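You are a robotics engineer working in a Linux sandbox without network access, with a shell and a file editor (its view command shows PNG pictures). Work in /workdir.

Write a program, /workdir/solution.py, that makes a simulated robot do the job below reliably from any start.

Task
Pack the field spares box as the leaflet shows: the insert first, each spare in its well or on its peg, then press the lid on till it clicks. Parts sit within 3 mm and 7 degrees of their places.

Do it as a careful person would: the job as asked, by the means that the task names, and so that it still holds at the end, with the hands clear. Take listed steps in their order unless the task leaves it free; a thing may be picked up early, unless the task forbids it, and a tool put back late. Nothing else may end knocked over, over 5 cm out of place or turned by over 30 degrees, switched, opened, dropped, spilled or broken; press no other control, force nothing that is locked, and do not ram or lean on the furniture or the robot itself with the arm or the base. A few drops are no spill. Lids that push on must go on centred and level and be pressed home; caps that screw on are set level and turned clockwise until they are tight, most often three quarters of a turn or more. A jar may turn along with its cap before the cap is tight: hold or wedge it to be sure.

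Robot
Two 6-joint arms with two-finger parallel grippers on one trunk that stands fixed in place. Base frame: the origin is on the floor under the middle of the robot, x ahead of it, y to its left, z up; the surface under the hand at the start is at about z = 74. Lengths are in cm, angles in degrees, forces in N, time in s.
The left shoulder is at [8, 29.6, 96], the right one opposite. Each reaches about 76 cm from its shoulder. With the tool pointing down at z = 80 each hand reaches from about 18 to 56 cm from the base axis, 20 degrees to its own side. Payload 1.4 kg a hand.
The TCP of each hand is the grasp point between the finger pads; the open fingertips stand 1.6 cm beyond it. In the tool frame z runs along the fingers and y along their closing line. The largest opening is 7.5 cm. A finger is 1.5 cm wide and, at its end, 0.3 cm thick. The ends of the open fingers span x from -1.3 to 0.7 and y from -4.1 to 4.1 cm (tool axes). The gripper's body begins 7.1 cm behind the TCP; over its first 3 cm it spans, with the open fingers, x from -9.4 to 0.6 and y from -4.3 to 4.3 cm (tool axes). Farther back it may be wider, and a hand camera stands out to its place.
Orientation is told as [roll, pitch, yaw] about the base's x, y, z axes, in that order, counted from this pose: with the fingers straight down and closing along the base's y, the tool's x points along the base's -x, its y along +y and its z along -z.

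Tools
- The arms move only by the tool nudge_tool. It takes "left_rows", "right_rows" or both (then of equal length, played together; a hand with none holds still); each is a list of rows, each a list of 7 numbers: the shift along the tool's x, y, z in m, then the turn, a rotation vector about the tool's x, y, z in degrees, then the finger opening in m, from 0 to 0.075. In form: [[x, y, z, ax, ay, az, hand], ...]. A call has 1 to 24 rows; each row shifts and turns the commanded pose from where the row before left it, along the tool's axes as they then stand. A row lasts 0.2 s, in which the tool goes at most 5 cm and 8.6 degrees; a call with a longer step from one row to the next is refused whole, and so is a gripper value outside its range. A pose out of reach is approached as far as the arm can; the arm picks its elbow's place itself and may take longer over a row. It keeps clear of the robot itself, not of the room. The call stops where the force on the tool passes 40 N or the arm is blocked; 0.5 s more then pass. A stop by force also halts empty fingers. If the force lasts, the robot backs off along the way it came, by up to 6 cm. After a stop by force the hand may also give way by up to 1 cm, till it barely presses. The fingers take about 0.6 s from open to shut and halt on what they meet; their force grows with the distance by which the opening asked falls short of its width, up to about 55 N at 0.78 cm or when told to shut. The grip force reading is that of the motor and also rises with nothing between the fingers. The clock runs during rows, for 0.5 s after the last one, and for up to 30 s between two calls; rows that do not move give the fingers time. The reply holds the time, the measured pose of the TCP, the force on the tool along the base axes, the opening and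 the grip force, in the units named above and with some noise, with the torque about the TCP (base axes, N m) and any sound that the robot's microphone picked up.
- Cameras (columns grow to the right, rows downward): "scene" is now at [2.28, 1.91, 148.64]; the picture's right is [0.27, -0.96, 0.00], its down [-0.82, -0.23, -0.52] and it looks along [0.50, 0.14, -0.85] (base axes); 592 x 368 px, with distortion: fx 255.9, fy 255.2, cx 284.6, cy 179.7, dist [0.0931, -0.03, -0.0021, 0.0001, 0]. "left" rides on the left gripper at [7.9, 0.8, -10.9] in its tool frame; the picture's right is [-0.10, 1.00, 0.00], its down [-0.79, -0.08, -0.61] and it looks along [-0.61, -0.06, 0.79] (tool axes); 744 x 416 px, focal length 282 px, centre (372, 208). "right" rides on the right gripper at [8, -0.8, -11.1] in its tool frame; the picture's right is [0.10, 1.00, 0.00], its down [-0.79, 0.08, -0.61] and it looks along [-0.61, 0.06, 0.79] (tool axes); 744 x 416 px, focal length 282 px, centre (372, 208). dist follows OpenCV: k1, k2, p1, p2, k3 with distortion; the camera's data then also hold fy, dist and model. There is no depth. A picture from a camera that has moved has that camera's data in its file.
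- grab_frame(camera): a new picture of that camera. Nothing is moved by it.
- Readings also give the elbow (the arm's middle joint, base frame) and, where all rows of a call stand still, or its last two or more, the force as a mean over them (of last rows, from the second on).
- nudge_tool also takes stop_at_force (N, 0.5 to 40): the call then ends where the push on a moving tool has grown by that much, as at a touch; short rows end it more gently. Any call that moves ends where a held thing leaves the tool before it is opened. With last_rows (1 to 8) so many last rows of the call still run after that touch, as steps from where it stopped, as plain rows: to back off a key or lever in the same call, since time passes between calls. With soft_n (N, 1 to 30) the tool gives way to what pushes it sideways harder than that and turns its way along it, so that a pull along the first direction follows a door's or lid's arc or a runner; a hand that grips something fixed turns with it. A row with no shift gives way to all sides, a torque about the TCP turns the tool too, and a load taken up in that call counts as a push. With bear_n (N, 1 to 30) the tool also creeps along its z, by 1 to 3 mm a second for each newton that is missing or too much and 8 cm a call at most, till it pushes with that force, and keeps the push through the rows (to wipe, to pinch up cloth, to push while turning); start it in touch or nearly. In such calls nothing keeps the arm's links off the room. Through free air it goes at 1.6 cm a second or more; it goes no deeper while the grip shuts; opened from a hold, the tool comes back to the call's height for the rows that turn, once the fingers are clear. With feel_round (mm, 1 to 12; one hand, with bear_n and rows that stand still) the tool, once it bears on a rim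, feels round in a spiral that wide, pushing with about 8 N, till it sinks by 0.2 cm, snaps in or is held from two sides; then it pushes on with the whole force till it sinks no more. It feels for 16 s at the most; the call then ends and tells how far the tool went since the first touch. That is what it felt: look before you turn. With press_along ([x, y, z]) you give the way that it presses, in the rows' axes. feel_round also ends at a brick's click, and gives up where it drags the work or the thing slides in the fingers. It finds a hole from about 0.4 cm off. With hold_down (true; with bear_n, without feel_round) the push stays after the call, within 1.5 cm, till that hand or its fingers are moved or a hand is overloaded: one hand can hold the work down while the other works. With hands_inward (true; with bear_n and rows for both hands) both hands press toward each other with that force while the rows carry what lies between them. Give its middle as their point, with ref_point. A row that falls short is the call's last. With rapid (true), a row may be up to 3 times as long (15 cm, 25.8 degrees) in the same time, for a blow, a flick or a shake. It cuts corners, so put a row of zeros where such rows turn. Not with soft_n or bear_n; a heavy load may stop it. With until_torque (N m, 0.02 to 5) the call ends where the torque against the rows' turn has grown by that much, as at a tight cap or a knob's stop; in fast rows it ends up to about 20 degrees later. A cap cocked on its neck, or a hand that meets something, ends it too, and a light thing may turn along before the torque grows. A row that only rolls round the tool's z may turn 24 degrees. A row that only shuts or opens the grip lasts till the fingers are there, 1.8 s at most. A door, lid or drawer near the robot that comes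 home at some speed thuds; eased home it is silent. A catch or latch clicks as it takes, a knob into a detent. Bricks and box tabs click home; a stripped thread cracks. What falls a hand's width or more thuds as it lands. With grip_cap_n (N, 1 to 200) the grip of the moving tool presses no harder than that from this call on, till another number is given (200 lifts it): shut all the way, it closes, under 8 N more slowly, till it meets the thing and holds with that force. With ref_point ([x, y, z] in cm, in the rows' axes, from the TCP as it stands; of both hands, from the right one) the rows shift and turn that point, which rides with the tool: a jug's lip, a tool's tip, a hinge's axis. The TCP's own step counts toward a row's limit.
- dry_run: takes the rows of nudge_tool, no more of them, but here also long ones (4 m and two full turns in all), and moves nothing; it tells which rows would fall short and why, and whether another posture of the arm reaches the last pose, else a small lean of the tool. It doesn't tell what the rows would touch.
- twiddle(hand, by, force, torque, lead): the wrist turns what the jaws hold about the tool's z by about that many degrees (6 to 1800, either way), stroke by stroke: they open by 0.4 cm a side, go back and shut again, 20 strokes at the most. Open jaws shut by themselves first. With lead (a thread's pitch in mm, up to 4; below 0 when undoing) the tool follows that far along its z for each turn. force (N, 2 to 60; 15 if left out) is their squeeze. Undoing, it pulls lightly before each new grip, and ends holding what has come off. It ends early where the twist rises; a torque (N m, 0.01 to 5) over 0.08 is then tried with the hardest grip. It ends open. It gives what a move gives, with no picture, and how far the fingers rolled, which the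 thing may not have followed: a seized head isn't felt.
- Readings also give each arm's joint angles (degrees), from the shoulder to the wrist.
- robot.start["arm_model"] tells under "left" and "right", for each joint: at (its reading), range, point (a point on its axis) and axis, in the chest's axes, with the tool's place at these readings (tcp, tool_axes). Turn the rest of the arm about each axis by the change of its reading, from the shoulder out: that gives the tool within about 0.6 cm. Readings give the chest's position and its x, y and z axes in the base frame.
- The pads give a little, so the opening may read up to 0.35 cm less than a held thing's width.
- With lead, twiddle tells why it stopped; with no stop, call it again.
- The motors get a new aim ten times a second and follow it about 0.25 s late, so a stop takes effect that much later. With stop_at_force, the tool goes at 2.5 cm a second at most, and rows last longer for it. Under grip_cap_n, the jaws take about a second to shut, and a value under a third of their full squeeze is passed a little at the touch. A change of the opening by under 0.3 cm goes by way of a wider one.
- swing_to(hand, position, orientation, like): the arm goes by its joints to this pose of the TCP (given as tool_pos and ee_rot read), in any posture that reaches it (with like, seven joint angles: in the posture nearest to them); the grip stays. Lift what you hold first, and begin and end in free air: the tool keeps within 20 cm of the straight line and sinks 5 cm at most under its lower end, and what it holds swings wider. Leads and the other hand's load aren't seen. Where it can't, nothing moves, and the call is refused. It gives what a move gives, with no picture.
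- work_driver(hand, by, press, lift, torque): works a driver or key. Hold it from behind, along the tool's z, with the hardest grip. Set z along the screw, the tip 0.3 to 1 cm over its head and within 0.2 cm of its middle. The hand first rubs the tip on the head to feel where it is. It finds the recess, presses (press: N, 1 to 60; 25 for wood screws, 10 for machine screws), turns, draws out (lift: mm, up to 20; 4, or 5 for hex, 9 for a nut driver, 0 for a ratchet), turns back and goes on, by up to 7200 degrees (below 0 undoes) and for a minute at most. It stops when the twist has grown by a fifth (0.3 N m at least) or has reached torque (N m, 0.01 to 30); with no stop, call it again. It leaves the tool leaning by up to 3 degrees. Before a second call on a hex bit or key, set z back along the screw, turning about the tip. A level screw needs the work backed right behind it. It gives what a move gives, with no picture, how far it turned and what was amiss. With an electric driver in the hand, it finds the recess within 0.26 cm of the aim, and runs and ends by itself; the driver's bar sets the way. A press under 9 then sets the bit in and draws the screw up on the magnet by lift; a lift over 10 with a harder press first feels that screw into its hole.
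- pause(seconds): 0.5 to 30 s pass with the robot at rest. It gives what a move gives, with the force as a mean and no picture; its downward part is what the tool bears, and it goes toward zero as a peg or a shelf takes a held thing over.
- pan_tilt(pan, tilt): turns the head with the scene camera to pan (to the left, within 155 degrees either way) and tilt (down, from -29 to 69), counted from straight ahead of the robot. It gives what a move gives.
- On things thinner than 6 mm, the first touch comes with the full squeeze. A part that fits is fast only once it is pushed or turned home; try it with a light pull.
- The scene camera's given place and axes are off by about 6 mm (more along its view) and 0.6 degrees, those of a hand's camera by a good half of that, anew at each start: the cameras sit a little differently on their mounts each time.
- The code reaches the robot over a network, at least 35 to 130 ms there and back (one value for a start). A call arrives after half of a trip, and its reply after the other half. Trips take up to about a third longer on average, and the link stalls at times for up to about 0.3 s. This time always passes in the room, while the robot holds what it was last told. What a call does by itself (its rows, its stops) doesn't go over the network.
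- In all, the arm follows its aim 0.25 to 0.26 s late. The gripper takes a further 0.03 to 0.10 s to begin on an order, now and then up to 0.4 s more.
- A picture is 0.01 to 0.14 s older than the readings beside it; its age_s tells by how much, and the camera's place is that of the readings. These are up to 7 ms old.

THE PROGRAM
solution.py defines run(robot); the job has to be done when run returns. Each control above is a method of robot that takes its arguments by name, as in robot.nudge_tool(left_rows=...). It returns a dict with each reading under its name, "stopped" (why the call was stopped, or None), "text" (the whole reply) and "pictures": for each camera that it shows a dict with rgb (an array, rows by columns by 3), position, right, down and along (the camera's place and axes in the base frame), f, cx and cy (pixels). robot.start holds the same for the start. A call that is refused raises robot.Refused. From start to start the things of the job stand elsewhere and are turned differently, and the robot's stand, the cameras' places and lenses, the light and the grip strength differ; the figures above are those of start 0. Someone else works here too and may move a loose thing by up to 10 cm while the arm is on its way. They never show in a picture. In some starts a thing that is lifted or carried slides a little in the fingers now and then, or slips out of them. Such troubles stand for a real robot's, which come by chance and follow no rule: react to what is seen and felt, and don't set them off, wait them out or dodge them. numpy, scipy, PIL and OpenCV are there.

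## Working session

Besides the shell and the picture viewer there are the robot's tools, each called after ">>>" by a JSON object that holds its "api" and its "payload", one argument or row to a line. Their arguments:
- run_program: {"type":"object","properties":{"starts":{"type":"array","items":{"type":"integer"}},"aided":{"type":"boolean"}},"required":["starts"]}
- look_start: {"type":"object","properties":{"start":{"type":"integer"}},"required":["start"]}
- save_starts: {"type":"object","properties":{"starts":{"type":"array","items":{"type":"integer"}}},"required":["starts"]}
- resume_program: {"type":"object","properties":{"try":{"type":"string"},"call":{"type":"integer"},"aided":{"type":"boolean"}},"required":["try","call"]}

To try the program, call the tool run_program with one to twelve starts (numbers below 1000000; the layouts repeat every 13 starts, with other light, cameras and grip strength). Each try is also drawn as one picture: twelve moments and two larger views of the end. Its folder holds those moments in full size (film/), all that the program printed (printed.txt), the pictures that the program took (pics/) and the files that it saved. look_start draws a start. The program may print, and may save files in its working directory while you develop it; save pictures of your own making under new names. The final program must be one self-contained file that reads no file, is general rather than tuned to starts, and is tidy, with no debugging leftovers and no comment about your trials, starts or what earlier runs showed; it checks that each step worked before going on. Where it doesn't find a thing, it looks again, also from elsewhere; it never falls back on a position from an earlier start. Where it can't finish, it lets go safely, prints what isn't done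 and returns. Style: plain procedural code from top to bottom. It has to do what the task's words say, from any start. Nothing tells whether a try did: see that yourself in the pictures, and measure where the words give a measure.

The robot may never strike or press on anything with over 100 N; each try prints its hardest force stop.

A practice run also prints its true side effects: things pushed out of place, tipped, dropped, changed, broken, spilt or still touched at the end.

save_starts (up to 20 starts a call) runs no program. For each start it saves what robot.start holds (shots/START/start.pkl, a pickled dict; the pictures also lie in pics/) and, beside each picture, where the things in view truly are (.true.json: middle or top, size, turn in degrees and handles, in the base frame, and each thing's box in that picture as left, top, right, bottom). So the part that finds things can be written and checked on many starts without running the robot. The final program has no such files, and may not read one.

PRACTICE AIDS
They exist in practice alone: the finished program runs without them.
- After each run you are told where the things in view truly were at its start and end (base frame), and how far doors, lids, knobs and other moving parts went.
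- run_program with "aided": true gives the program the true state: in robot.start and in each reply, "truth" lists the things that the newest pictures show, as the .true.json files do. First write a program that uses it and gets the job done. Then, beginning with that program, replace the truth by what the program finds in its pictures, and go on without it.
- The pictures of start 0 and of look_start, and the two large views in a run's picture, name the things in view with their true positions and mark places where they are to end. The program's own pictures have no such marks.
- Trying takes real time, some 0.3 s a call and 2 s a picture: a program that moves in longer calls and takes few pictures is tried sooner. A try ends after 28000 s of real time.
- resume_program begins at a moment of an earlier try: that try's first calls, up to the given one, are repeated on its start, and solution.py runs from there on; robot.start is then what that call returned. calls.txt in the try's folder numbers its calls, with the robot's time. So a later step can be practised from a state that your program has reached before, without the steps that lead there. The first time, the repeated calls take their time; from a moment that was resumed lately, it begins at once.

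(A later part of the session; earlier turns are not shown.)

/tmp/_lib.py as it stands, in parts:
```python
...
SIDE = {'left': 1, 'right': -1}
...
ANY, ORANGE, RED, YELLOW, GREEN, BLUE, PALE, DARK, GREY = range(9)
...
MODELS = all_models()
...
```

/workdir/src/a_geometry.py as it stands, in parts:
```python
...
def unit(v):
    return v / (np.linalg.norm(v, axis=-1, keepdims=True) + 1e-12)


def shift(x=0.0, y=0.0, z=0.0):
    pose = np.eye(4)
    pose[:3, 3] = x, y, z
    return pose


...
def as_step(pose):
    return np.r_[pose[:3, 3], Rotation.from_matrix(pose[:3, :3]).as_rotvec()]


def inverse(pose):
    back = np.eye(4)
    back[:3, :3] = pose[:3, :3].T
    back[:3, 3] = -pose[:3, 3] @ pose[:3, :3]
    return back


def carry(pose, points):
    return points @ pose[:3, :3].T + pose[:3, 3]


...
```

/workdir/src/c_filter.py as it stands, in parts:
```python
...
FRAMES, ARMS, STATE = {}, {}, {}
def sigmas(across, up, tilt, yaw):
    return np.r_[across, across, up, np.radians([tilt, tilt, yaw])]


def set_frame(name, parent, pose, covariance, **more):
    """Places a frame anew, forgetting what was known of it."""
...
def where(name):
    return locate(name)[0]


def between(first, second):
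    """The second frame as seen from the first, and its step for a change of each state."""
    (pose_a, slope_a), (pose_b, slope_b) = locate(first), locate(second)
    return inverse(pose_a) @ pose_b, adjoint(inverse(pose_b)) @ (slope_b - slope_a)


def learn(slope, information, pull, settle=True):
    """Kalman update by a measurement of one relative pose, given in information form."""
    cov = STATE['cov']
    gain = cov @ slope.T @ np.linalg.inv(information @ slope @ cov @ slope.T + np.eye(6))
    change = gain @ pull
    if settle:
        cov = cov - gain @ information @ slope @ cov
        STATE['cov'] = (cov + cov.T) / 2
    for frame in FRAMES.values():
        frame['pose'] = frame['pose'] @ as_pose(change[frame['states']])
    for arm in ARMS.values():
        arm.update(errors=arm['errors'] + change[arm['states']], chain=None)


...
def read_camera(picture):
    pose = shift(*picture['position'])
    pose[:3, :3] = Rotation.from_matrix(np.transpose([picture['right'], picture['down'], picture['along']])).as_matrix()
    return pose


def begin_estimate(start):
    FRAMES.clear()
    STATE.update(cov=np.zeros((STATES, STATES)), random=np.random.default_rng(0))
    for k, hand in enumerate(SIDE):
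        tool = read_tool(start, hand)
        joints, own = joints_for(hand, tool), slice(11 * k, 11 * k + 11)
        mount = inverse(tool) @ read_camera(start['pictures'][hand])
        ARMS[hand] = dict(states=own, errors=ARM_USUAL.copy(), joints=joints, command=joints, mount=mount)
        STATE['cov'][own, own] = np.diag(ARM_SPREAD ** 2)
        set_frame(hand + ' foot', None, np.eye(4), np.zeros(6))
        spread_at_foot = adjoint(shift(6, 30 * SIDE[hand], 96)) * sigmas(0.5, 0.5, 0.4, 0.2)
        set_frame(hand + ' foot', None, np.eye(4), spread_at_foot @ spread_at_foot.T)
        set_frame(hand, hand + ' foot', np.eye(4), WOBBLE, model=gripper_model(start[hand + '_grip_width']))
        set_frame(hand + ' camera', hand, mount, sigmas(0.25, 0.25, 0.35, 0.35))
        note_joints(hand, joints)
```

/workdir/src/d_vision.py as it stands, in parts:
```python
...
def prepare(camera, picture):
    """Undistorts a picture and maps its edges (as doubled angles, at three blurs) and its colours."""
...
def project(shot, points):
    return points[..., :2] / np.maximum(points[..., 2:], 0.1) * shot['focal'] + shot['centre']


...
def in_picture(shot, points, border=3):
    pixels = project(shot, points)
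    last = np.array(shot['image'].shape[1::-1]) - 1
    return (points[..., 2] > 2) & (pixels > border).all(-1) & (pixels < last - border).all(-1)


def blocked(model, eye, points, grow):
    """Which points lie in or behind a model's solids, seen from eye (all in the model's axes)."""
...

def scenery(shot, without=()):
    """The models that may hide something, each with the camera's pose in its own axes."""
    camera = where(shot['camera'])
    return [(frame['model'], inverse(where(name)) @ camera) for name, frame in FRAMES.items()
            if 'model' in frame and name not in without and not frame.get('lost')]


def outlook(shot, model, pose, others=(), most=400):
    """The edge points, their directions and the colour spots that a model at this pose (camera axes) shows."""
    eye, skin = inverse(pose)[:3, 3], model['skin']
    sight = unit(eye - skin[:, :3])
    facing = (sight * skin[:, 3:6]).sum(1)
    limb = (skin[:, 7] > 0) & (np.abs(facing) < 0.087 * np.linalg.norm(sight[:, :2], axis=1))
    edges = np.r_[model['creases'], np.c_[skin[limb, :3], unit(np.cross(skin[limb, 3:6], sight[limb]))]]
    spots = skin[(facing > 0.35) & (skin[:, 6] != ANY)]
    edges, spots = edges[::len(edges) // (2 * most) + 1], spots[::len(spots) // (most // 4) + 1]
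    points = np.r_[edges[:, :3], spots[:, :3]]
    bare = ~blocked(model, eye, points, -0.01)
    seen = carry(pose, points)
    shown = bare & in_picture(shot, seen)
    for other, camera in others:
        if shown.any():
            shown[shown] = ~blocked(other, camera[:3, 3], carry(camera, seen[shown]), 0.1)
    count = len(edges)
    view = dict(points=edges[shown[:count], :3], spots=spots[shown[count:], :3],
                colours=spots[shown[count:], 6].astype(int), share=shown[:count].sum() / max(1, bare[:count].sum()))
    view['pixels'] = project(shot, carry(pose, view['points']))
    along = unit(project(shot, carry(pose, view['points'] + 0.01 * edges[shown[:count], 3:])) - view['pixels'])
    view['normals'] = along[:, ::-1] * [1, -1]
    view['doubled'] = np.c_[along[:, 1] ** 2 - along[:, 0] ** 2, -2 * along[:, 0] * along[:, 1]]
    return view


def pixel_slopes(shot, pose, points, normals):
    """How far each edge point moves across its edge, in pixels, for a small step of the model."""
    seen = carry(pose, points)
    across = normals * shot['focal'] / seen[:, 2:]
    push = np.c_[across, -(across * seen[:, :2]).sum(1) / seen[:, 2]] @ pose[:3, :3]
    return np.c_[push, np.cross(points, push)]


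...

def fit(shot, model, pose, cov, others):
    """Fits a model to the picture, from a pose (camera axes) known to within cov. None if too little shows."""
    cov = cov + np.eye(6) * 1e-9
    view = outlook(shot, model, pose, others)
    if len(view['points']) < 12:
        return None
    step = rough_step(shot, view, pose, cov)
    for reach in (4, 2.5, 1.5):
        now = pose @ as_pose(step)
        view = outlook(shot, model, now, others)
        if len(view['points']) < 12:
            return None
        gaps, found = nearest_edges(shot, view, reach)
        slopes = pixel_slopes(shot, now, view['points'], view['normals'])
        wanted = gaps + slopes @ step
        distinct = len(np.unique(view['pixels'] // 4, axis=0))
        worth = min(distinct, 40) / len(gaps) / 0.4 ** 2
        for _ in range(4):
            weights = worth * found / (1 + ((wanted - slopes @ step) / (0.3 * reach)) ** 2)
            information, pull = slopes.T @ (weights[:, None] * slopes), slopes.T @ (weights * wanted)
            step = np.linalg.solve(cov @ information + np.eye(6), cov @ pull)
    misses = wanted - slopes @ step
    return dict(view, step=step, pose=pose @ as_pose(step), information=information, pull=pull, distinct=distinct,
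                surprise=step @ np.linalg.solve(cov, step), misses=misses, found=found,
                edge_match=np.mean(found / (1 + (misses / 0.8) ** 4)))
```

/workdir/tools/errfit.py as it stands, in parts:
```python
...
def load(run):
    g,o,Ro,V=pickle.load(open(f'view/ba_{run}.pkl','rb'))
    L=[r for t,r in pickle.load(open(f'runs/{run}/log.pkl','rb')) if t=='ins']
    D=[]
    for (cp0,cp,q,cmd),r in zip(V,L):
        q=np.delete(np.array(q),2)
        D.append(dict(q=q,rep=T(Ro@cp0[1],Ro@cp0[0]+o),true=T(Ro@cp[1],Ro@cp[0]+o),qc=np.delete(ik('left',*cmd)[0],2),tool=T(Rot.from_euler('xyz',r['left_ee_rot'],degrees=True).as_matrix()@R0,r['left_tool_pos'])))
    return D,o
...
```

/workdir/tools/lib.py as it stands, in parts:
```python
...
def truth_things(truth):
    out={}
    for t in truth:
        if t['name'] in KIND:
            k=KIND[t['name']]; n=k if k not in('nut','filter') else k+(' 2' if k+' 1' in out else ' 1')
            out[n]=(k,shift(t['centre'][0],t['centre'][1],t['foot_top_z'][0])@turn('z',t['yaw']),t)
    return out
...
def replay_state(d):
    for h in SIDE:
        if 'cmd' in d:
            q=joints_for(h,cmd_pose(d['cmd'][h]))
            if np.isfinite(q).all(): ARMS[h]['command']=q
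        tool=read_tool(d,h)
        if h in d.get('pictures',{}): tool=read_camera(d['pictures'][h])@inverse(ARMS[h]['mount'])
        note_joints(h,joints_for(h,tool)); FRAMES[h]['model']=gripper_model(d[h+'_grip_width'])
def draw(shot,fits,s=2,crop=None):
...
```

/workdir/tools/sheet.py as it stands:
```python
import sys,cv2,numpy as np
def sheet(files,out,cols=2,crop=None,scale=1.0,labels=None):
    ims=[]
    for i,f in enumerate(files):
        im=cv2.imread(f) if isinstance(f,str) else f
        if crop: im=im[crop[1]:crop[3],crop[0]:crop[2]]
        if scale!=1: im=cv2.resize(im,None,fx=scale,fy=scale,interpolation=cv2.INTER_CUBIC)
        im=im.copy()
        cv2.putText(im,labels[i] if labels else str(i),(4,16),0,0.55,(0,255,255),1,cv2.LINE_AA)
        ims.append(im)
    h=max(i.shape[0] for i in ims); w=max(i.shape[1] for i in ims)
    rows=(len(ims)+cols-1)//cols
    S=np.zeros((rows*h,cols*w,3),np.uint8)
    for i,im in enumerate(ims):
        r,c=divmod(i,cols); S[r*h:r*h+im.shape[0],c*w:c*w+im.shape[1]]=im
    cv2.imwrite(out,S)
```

View /workdir/view/a.png

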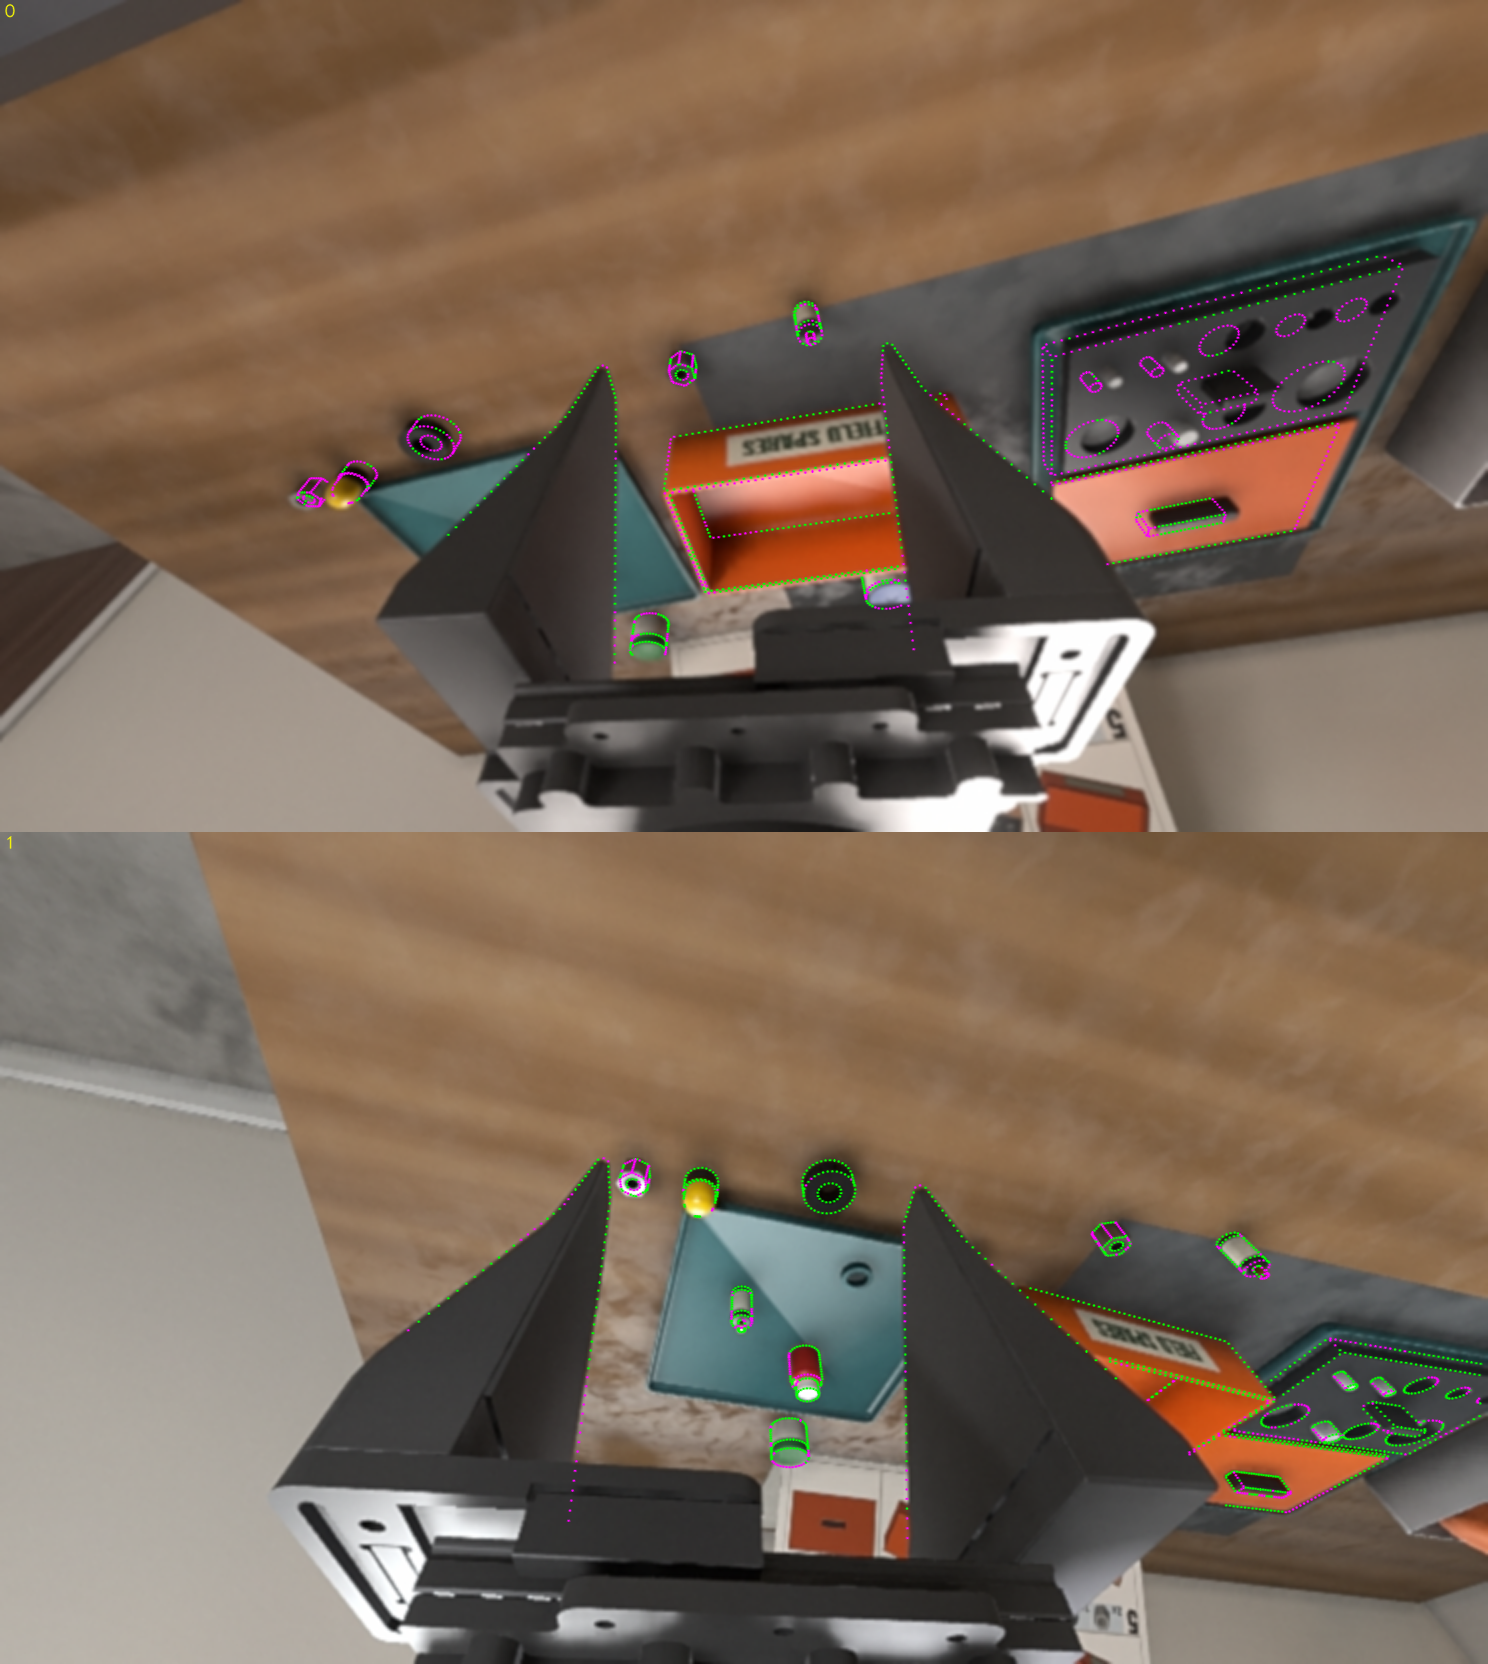

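```bash
cd /workdir; python3 - <<'E'
import re
s=open('src/d_vision.py').read()
a=s.index('def scenery'); b=s.index('def pixel_slopes')
s=s[:a]+'''def scenery(shot, without=()):
    """The models that may hide something, each with its pose in the camera's axes."""
    back = inverse(where(shot['camera']))
    return [(frame['model'], back @ where(name)) for name, frame in FRAMES.items()
            if 'model' in frame and name not in without and not frame.get('lost')]


def shown_points(shot, model, pose, others, most):
    """A model's edge points and colour spots that show at this pose, and how many edge points could."""
    eye, skin = inverse(pose)[:3, 3], model['skin']
    sight = unit(eye - skin[:, :3])
    facing = (sight * skin[:, 3:6]).sum(1)
    limb = (skin[:, 7] > 0) & (np.abs(facing) < 0.087 * np.linalg.norm(sight[:, :2], axis=1))
    edges = np.r_[model['creases'], np.c_[skin[limb, :3], unit(np.cross(skin[limb, 3:6], sight[limb]))]]
    spots = skin[(facing > 0.35) & (skin[:, 6] != ANY)]
    edges, spots = edges[::len(edges) // (2 * most) + 1], spots[::len(spots) // (most // 4) + 1]
    points = np.r_[edges[:, :3], spots[:, :3]]
    bare = ~blocked(model, eye, points, -0.01)
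    seen = carry(pose, points)
    shown = bare & in_picture(shot, seen)
    for other, other_pose in others:
        if shown.any():
            camera = inverse(other_pose)
            shown[shown] = ~blocked(other, camera[:3, 3], carry(camera, seen[shown]), 0.1)
    return edges[shown[:len(edges)]], spots[shown[len(edges):]], bare[:len(edges)].sum()


def outlook(shot, group, pose, others=(), most=400):
    """What a group of models, each with its pose in the group, shows at this pose (camera axes)."""
    placed = [(model, pose @ inside) for model, inside in group]
    points, directions, spots, colours, could = [], [], [], [], 0
    for k, (model, inside) in enumerate(group):
        edge, spot, bare = shown_points(shot, *placed[k], [*others, *placed[:k], *placed[k + 1:]], most)
        points.append(carry(inside, edge[:, :3]))
        directions.append(edge[:, 3:] @ inside[:3, :3].T)
        spots.append(carry(inside, spot[:, :3]))
        colours.append(spot[:, 6].astype(int))
        could += bare
    points, directions = np.vstack(points), np.vstack(directions)
    pixels = project(shot, carry(pose, points))
    du, dv = unit(project(shot, carry(pose, points + 0.01 * directions)) - pixels).T
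    return dict(points=points, pixels=pixels, normals=np.c_[dv, -du], doubled=np.c_[dv * dv - du * du, -2 * du * dv],
                spots=np.vstack(spots), colours=np.concatenate(colours), share=len(points) / max(1, could))


'''+s[b:]
s=s.replace('def fit(shot, model, pose, cov, others):\n    """Fits a model to','def fit(shot, group, pose, cov, others):\n    """Fits a group of models to').replace('outlook(shot, model, pose, others)\n    if len','outlook(shot, group, pose, others)\n    if len').replace('outlook(shot, model, now, others)','outlook(shot, group, now, others)')
open('src/d_vision.py','w').write(s)
s=open('src/c_filter.py').read()
s=s.replace("sigmas(0.25, 0.25, 0.35, 0.35)","sigmas(0.25, 0.6, 0.35, 0.35)").replace("        set_frame(hand + ' foot', None, np.eye(4), np.zeros(6))\n","")
s=s.replace('''def learn(slope, information, pull, settle=True):''','''def learn(slope, information, pull):''').replace('''    if settle:
        cov = cov - gain @ information @ slope @ cov
        STATE['cov'] = (cov + cov.T) / 2
''','''    cov = cov - gain @ information @ slope @ cov
    STATE['cov'] = (cov + cov.T) / 2
''')
open('src/c_filter.py','w').write(s)
E
cat >> tools/lib.py <<'E'
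def tfit(shot,names):
    pose,slope=between(shot['camera'],names[0])
    group=[(FRAMES[n]['model'],between(names[0],n)[0]) for n in names]
    f=fit(shot,group,pose,slope@STATE['cov']@slope.T,scenery(shot,names))
    if f: f.update(slope=slope,prior=slope@STATE['cov']@slope.T)
    return f
def truth_replay(run,verbose=False,each=None):
    """replays a log with things placed by truth"""
    L=pickle.load(open(f'runs/{run}/log.pkl','rb'))
    begin_estimate(L[0][1]); TH=truth_things(L[0][1]['truth'])
    for t,d in L:
        if t=='scene': TH=truth_things(d['truth']); break
    TH={n:v for n,v in TH.items() if v[2]['tilt']<20}
    for n,(k,T,t) in TH.items(): set_frame(n,None,T,sigmas(.04,.02,.1,.4),model=MODELS[k],kind=k)
    big=[n for n in('box','insert','lid') if n in TH]; order=big+[n for n in TH if n not in big]
    for i,(tag,d) in enumerate(L[1:]):
        if not d.get('pictures'): continue
        replay_state(d); cam,pic=list(d['pictures'].items())[0]
        if cam=='scene': set_frame('scene camera',None,read_camera(pic),sigmas(.5,1,.5,.5))
        shot=prepare(cam,pic); fits={}; txt=''
        if cam in SIDE:
            f=fits[cam]=tfit(shot,[cam])
            if f and f['edge_match']>.4 and f['surprise']<40: learn(f['slope'],f['information']/4,f['pull']/4)
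        s=between(shot['camera'],'box')[1]
        if np.degrees(np.sqrt(np.trace((s@STATE['cov']@s.T)[3:,3:])))>1.2:
            f=tfit(shot,order)
            if f: txt+=f" ALL:{f['edge_match']:.2f}/{f['surprise']:.0f}"
            if f and f['edge_match']>.35: learn(f['slope'],f['information']/50,f['pull']/50)
        for n in order:
            f=fits[n]=tfit(shot,[n])
            if f is None: continue
            f['used']=f['edge_match']>.45 and f['surprise']<30 and f['share']>.3
            if f['used']: learn(f['slope'],f['information'],f['pull'])
            txt+=f" {n}:{f['edge_match']:.2f}/{f['surprise']:.0f}"
        if verbose: print(i,cam,txt)
        if each: each(i,tag,d,shot,fits)
E
cat > /tmp/a.py <<'E'
exec(open('/workdir/tools/lib.py').read())
for s in sys.argv[1:]:
    print(s); truth_replay(s,True,lambda i,t,d,shot,fits: cv2.imwrite(f'view/f{i}.png',draw(shot,fits)))
    for h in SIDE: print(ARMS[h]['errors'],as_step(inverse(ARMS[h]['mount'])@FRAMES[h+' camera']['pose'])*[1,1,1,57,57,57],as_step(shift(-6,-30*SIDE[h],-96)@FRAMES[h+' foot']['pose']@shift(6,30*SIDE[h],96))*[1,1,1,57,57,57])
E
export OMP_NUM_THREADS=1 OPENBLAS_NUM_THREADS=1; python3 /tmp/a.py 010_start0 010_start2
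```

```text
010_start0
0 scene  box:0.67/2 insert:0.77/1 lid:0.83/2 reel:0.90/1 filter 1:0.50/0 filter 2:0.34/0 oil:0.74/0 pot:0.68/0 primer:0.61/0 sprocket:0.78/2 nut 1:0.48/0 nut 2:0.37/0
1 left  ALL:0.62/1 box:0.65/5 insert:0.66/8 lid:0.67/1 reel:0.59/2 filter 1:0.49/4 pot:0.61/6 primer:0.67/11 sprocket:0.79/0 nut 1:0.49/4 nut 2:0.58/1
2 left  box:0.65/2 insert:0.72/2 lid:0.71/2 reel:0.86/1 filter 1:0.65/1 filter 2:0.53/0 oil:0.92/4 pot:0.75/2 primer:0.81/1 sprocket:0.83/1 nut 1:0.48/1 nut 2:0.64/0
3 left  box:0.67/2 insert:0.80/0 lid:0.63/1 reel:0.81/1 filter 2:0.59/1 oil:0.56/1 pot:0.89/0 primer:0.79/3 sprocket:0.73/0
4 left  box:0.72/5 lid:0.58/2 reel:0.86/3 filter 2:0.62/0 oil:0.61/3 pot:0.80/3
5 left  box:0.70/4 reel:0.83/37 filter 2:0.26/2 oil:0.36/15 pot:0.11/0 primer:0.57/10 sprocket:0.65/11 nut 2:0.47/0
6 left  box:0.54/21 insert:0.66/25 lid:0.68/6 reel:0.60/19
7 right  ALL:0.72/1 box:0.83/2 insert:0.72/2 lid:0.68/1 filter 1:0.57/6 filter 2:0.74/3 oil:0.78/1 pot:0.82/5 primer:0.84/2 sprocket:0.89/3 nut 1:0.54/0 nut 2:0.44/0
8 right  box:0.72/2 insert:0.72/3 lid:0.74/2 filter 1:0.57/3 filter 2:0.73/2 oil:0.73/0 pot:0.84/1 primer:0.86/1 sprocket:0.87/2 nut 1:0.50/0 nut 2:0.52/0
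9 right  box:0.70/2 lid:0.72/2 reel:0.81/5 filter 2:0.65/3 oil:0.77/2 pot:0.84/1
10 right  box:0.78/6 lid:0.76/2 reel:0.88/4 oil:0.76/4 pot:0.87/0
11 right  box:0.45/20 lid:0.71/20 reel:0.48/23 filter 1:0.48/10 filter 2:0.73/20 oil:0.72/7 pot:0.85/5 nut 1:0.44/6
12 right  filter 2:0.69/5 oil:0.46/14 pot:0.80/7
[ 0.68  0.01 -0.65  1.62  0.53  0.07  0.54  0.26  0.    0.22  0.11] [ 0.08  0.06 -0.9   0.99 -0.09 -0.36] [ 0.3   0.59 -0.16 -0.06 -0.28 -0.01]
[-0.09 -1.04  0.24  0.7   0.26  1.95  1.05  0.57 -0.14  0.17 -0.  ] [-0.26  0.12  1.    0.39 -0.34  0.09] [ 0.31  0.13 -0.09 -0.1  -0.94 -0.01]
010_start2
0 scene  box:0.73/1 insert:0.82/3 lid:0.86/1 reel:0.65/1 filter 1:0.58/0 filter 2:0.52/0 oil:0.64/3 pot:0.70/1 primer:0.77/0 sprocket:0.77/0 nut 1:0.46/0 nut 2:0.40/0
1 left  ALL:0.52/6 box:0.78/7 insert:0.75/17 lid:0.72/4 filter 1:0.80/1 filter 2:0.81/0 oil:0.58/5 pot:0.89/2 primer:0.82/4 sprocket:0.56/5 nut 2:0.49/0
2 left  box:0.78/5 insert:0.73/3 lid:0.72/2 reel:0.90/0 filter 1:0.79/1 filter 2:0.78/2 oil:0.60/1 pot:0.90/1 primer:0.80/1 sprocket:0.81/1 nut 1:0.40/0 nut 2:0.58/0
3 left  box:0.83/11 lid:0.67/1 reel:0.88/1 oil:0.62/2 pot:0.81/0 sprocket:0.73/1 nut 1:0.43/0 nut 2:0.53/0
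4 left  box:0.78/5 lid:0.71/0 reel:0.87/1 sprocket:0.83/0 nut 1:0.41/1 nut 2:0.50/2
5 left  box:0.58/14 oil:0.28/7 pot:0.85/33 sprocket:0.84/25 nut 1:0.36/1
6 left  box:0.77/13 insert:0.85/10 lid:0.78/0 reel:0.85/0 primer:0.76/7 sprocket:0.78/2
7 right  ALL:0.57/2 box:0.82/5 insert:0.76/0 lid:0.80/4 filter 1:0.57/9 filter 2:0.68/1 oil:0.79/3 pot:0.79/0 primer:0.80/3 nut 1:0.50/0 nut 2:0.63/0
8 right  box:0.81/1 insert:0.69/1 lid:0.81/1 reel:0.87/2 filter 1:0.64/0 filter 2:0.70/0 oil:0.75/6 pot:0.92/1 primer:0.85/3 nut 1:0.45/0 nut 2:0.58/0
9 right  box:0.75/5 lid:0.80/2 reel:0.91/0 sprocket:0.79/2 nut 1:0.42/1 nut 2:0.60/1
10 right  box:0.71/4 lid:0.81/1 reel:0.90/0 sprocket:0.77/3 nut 2:0.52/0
11 right  box:0.46/10 lid:0.77/2 reel:0.40/3 filter 1:0.43/17 filter 2:0.43/16 primer:0.50/18 sprocket:0.44/14 nut 2:0.38/10
12 right  oil:0.67/8 nut 1:0.36/7 nut 2:0.46/6
[-1.1  -0.73 -0.61 -2.92 -3.61 -7.92  0.67  0.46  0.03  0.3   0.  ] [-0.05  0.05 -0.44  0.41 -0.31  0.01] [-1.68 -0.07 -0.4   0.18 -0.89  0.02]
[ 0.77 -0.07 -0.28  0.26  2.05 -0.75  0.69  0.39  0.03  0.17  0.02] [ 0.17 -0.1   0.87  0.94 -0.18 -0.13] [-0.01 -0.04  0.    0.06 -0.68  0.01]
```

```bash
cd /workdir; cat > /tmp/a.py <<'E'
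exec(open('/workdir/tools/lib.py').read())
ims=[]
for s in range(13):
    d=pickle.load(open(f'shots/{s}/start.pkl','rb')); begin_estimate(d); txt=''
    for h in SIDE:
        shot=prepare(h,d['pictures'][h]); f=tfit(shot,[h]); learn(f['slope'],f['information'],f['pull'])
        txt+=f" {h} {ARMS[h]['mount'][:3,3]} f{shot['focal'][0]:.1f} {f['edge_match']:.2f} {as_step(inverse(ARMS[h]['mount'])@FRAMES[h+' camera']['pose'])*[1,1,1,57,57,57]}"
        if s in(0,2): ims.append(draw(shot,{h:f},3)[400:1100,450:1800])
    print(s,txt)
sheet(ims,'view/a.png',2,scale=.75)
E
export OMP_NUM_THREADS=1 OPENBLAS_NUM_THREADS=1; python3 /tmp/a.py
```

```text
0  left [  7.89   0.74 -10.86] f281.9 0.60 [ 0.06 -0.03 -0.94  0.53  0.03 -0.31] right [  8.09  -0.85 -11.11] f281.9 0.63 [-0.32  0.17  1.03  0.62 -0.12  0.05]
1  left [  8.07   0.79 -11.06] f281.9 0.67 [ 0.24  0.3  -0.18  0.53  0.1  -0.04] right [  8.02  -0.7  -11.13] f281.9 0.66 [-0.18  0.18  0.45  0.64 -0.21  0.07]
2  left [  8.04   0.81 -11.06] f281.9 0.64 [-0.12  0.05 -0.4   0.46 -0.07 -0.03] right [  8.11  -0.79 -11.1 ] f281.9 0.63 [ 0.12 -0.15  0.91  0.69  0.01 -0.21]
3  left [  8.06   0.8  -11.06] f281.9 0.66 [ 0.24  0.12  0.17  0.5   0.04 -0.29] right [  7.96  -0.83 -11.15] f281.9 0.64 [ 0.15  0.06  0.08  0.6  -0.17 -0.42]
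4  left [  8.09   0.76 -11.07] f281.9 0.64 [0.21 0.05 0.51 0.54 0.09 0.18] right [  8.11  -0.76 -11.13] f281.9 0.61 [ 0.08  0.06 -0.26  0.57 -0.03  0.01]
5  left [  8.01   0.76 -11.08] f281.9 0.65 [ 0.12  0.33  0.08  0.71  0.02 -0.01] right [  8.04  -0.86 -11.1 ] f281.9 0.70 [ 0.12 -0.03  0.24  0.48  0.2   0.31]
6  left [  8.07   0.76 -11.09] f281.9 0.67 [-0.03  0.5  -0.04  0.31 -0.16 -0.41] right [  8.1   -0.75 -11.13] f281.9 0.70 [-0.22  0.09  0.62  0.82 -0.03 -0.06]
7  left [  8.05   0.83 -11.07] f281.9 0.67 [ 0.17  0.16 -0.25  0.59  0.12 -0.06] right [  7.97  -0.72 -11.14] f281.9 0.69 [-0.11  0.21  1.33  0.57 -0.04 -0.09]
8  left [  8.03   0.79 -11.07] f281.9 0.58 [ 0.04  0.04  0.19  0.67 -0.01 -0.12] right [  8.01  -0.86 -11.13] f281.9 0.69 [ 0.16  0.16  0.59  0.8  -0.01 -0.24]
9  left [  8.     0.8  -11.07] f281.9 0.65 [0.15 0.19 0.34 0.43 0.23 0.21] right [  7.96  -0.77 -11.13] f281.9 0.66 [0.18 0.05 0.84 0.47 0.16 0.3 ]
10  left [  8.05   0.76 -11.08] f281.9 0.59 [ 0.23  0.22  0.2   0.27  0.22 -0.02] right [  8.12  -0.81 -11.12] f281.9 0.65 [ 0.06  0.03  0.36  0.44 -0.02  0.1 ]
11  left [  8.03   0.81 -11.04] f281.9 0.71 [-0.08  0.36 -0.3   0.33  0.07  0.27] right [  7.96  -0.73 -11.16] f281.9 0.66 [-0.2  -0.38 -0.1   0.7  -0.08  0.09]
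12  left [  8.01   0.79 -11.07] f281.9 0.63 [ 0.21  0.36 -0.56  0.37  0.08 -0.16] right [  8.    -0.72 -11.15] f281.9 0.67 [-0.19  0.02  0.65  0.73 -0.03  0.4 ]
```

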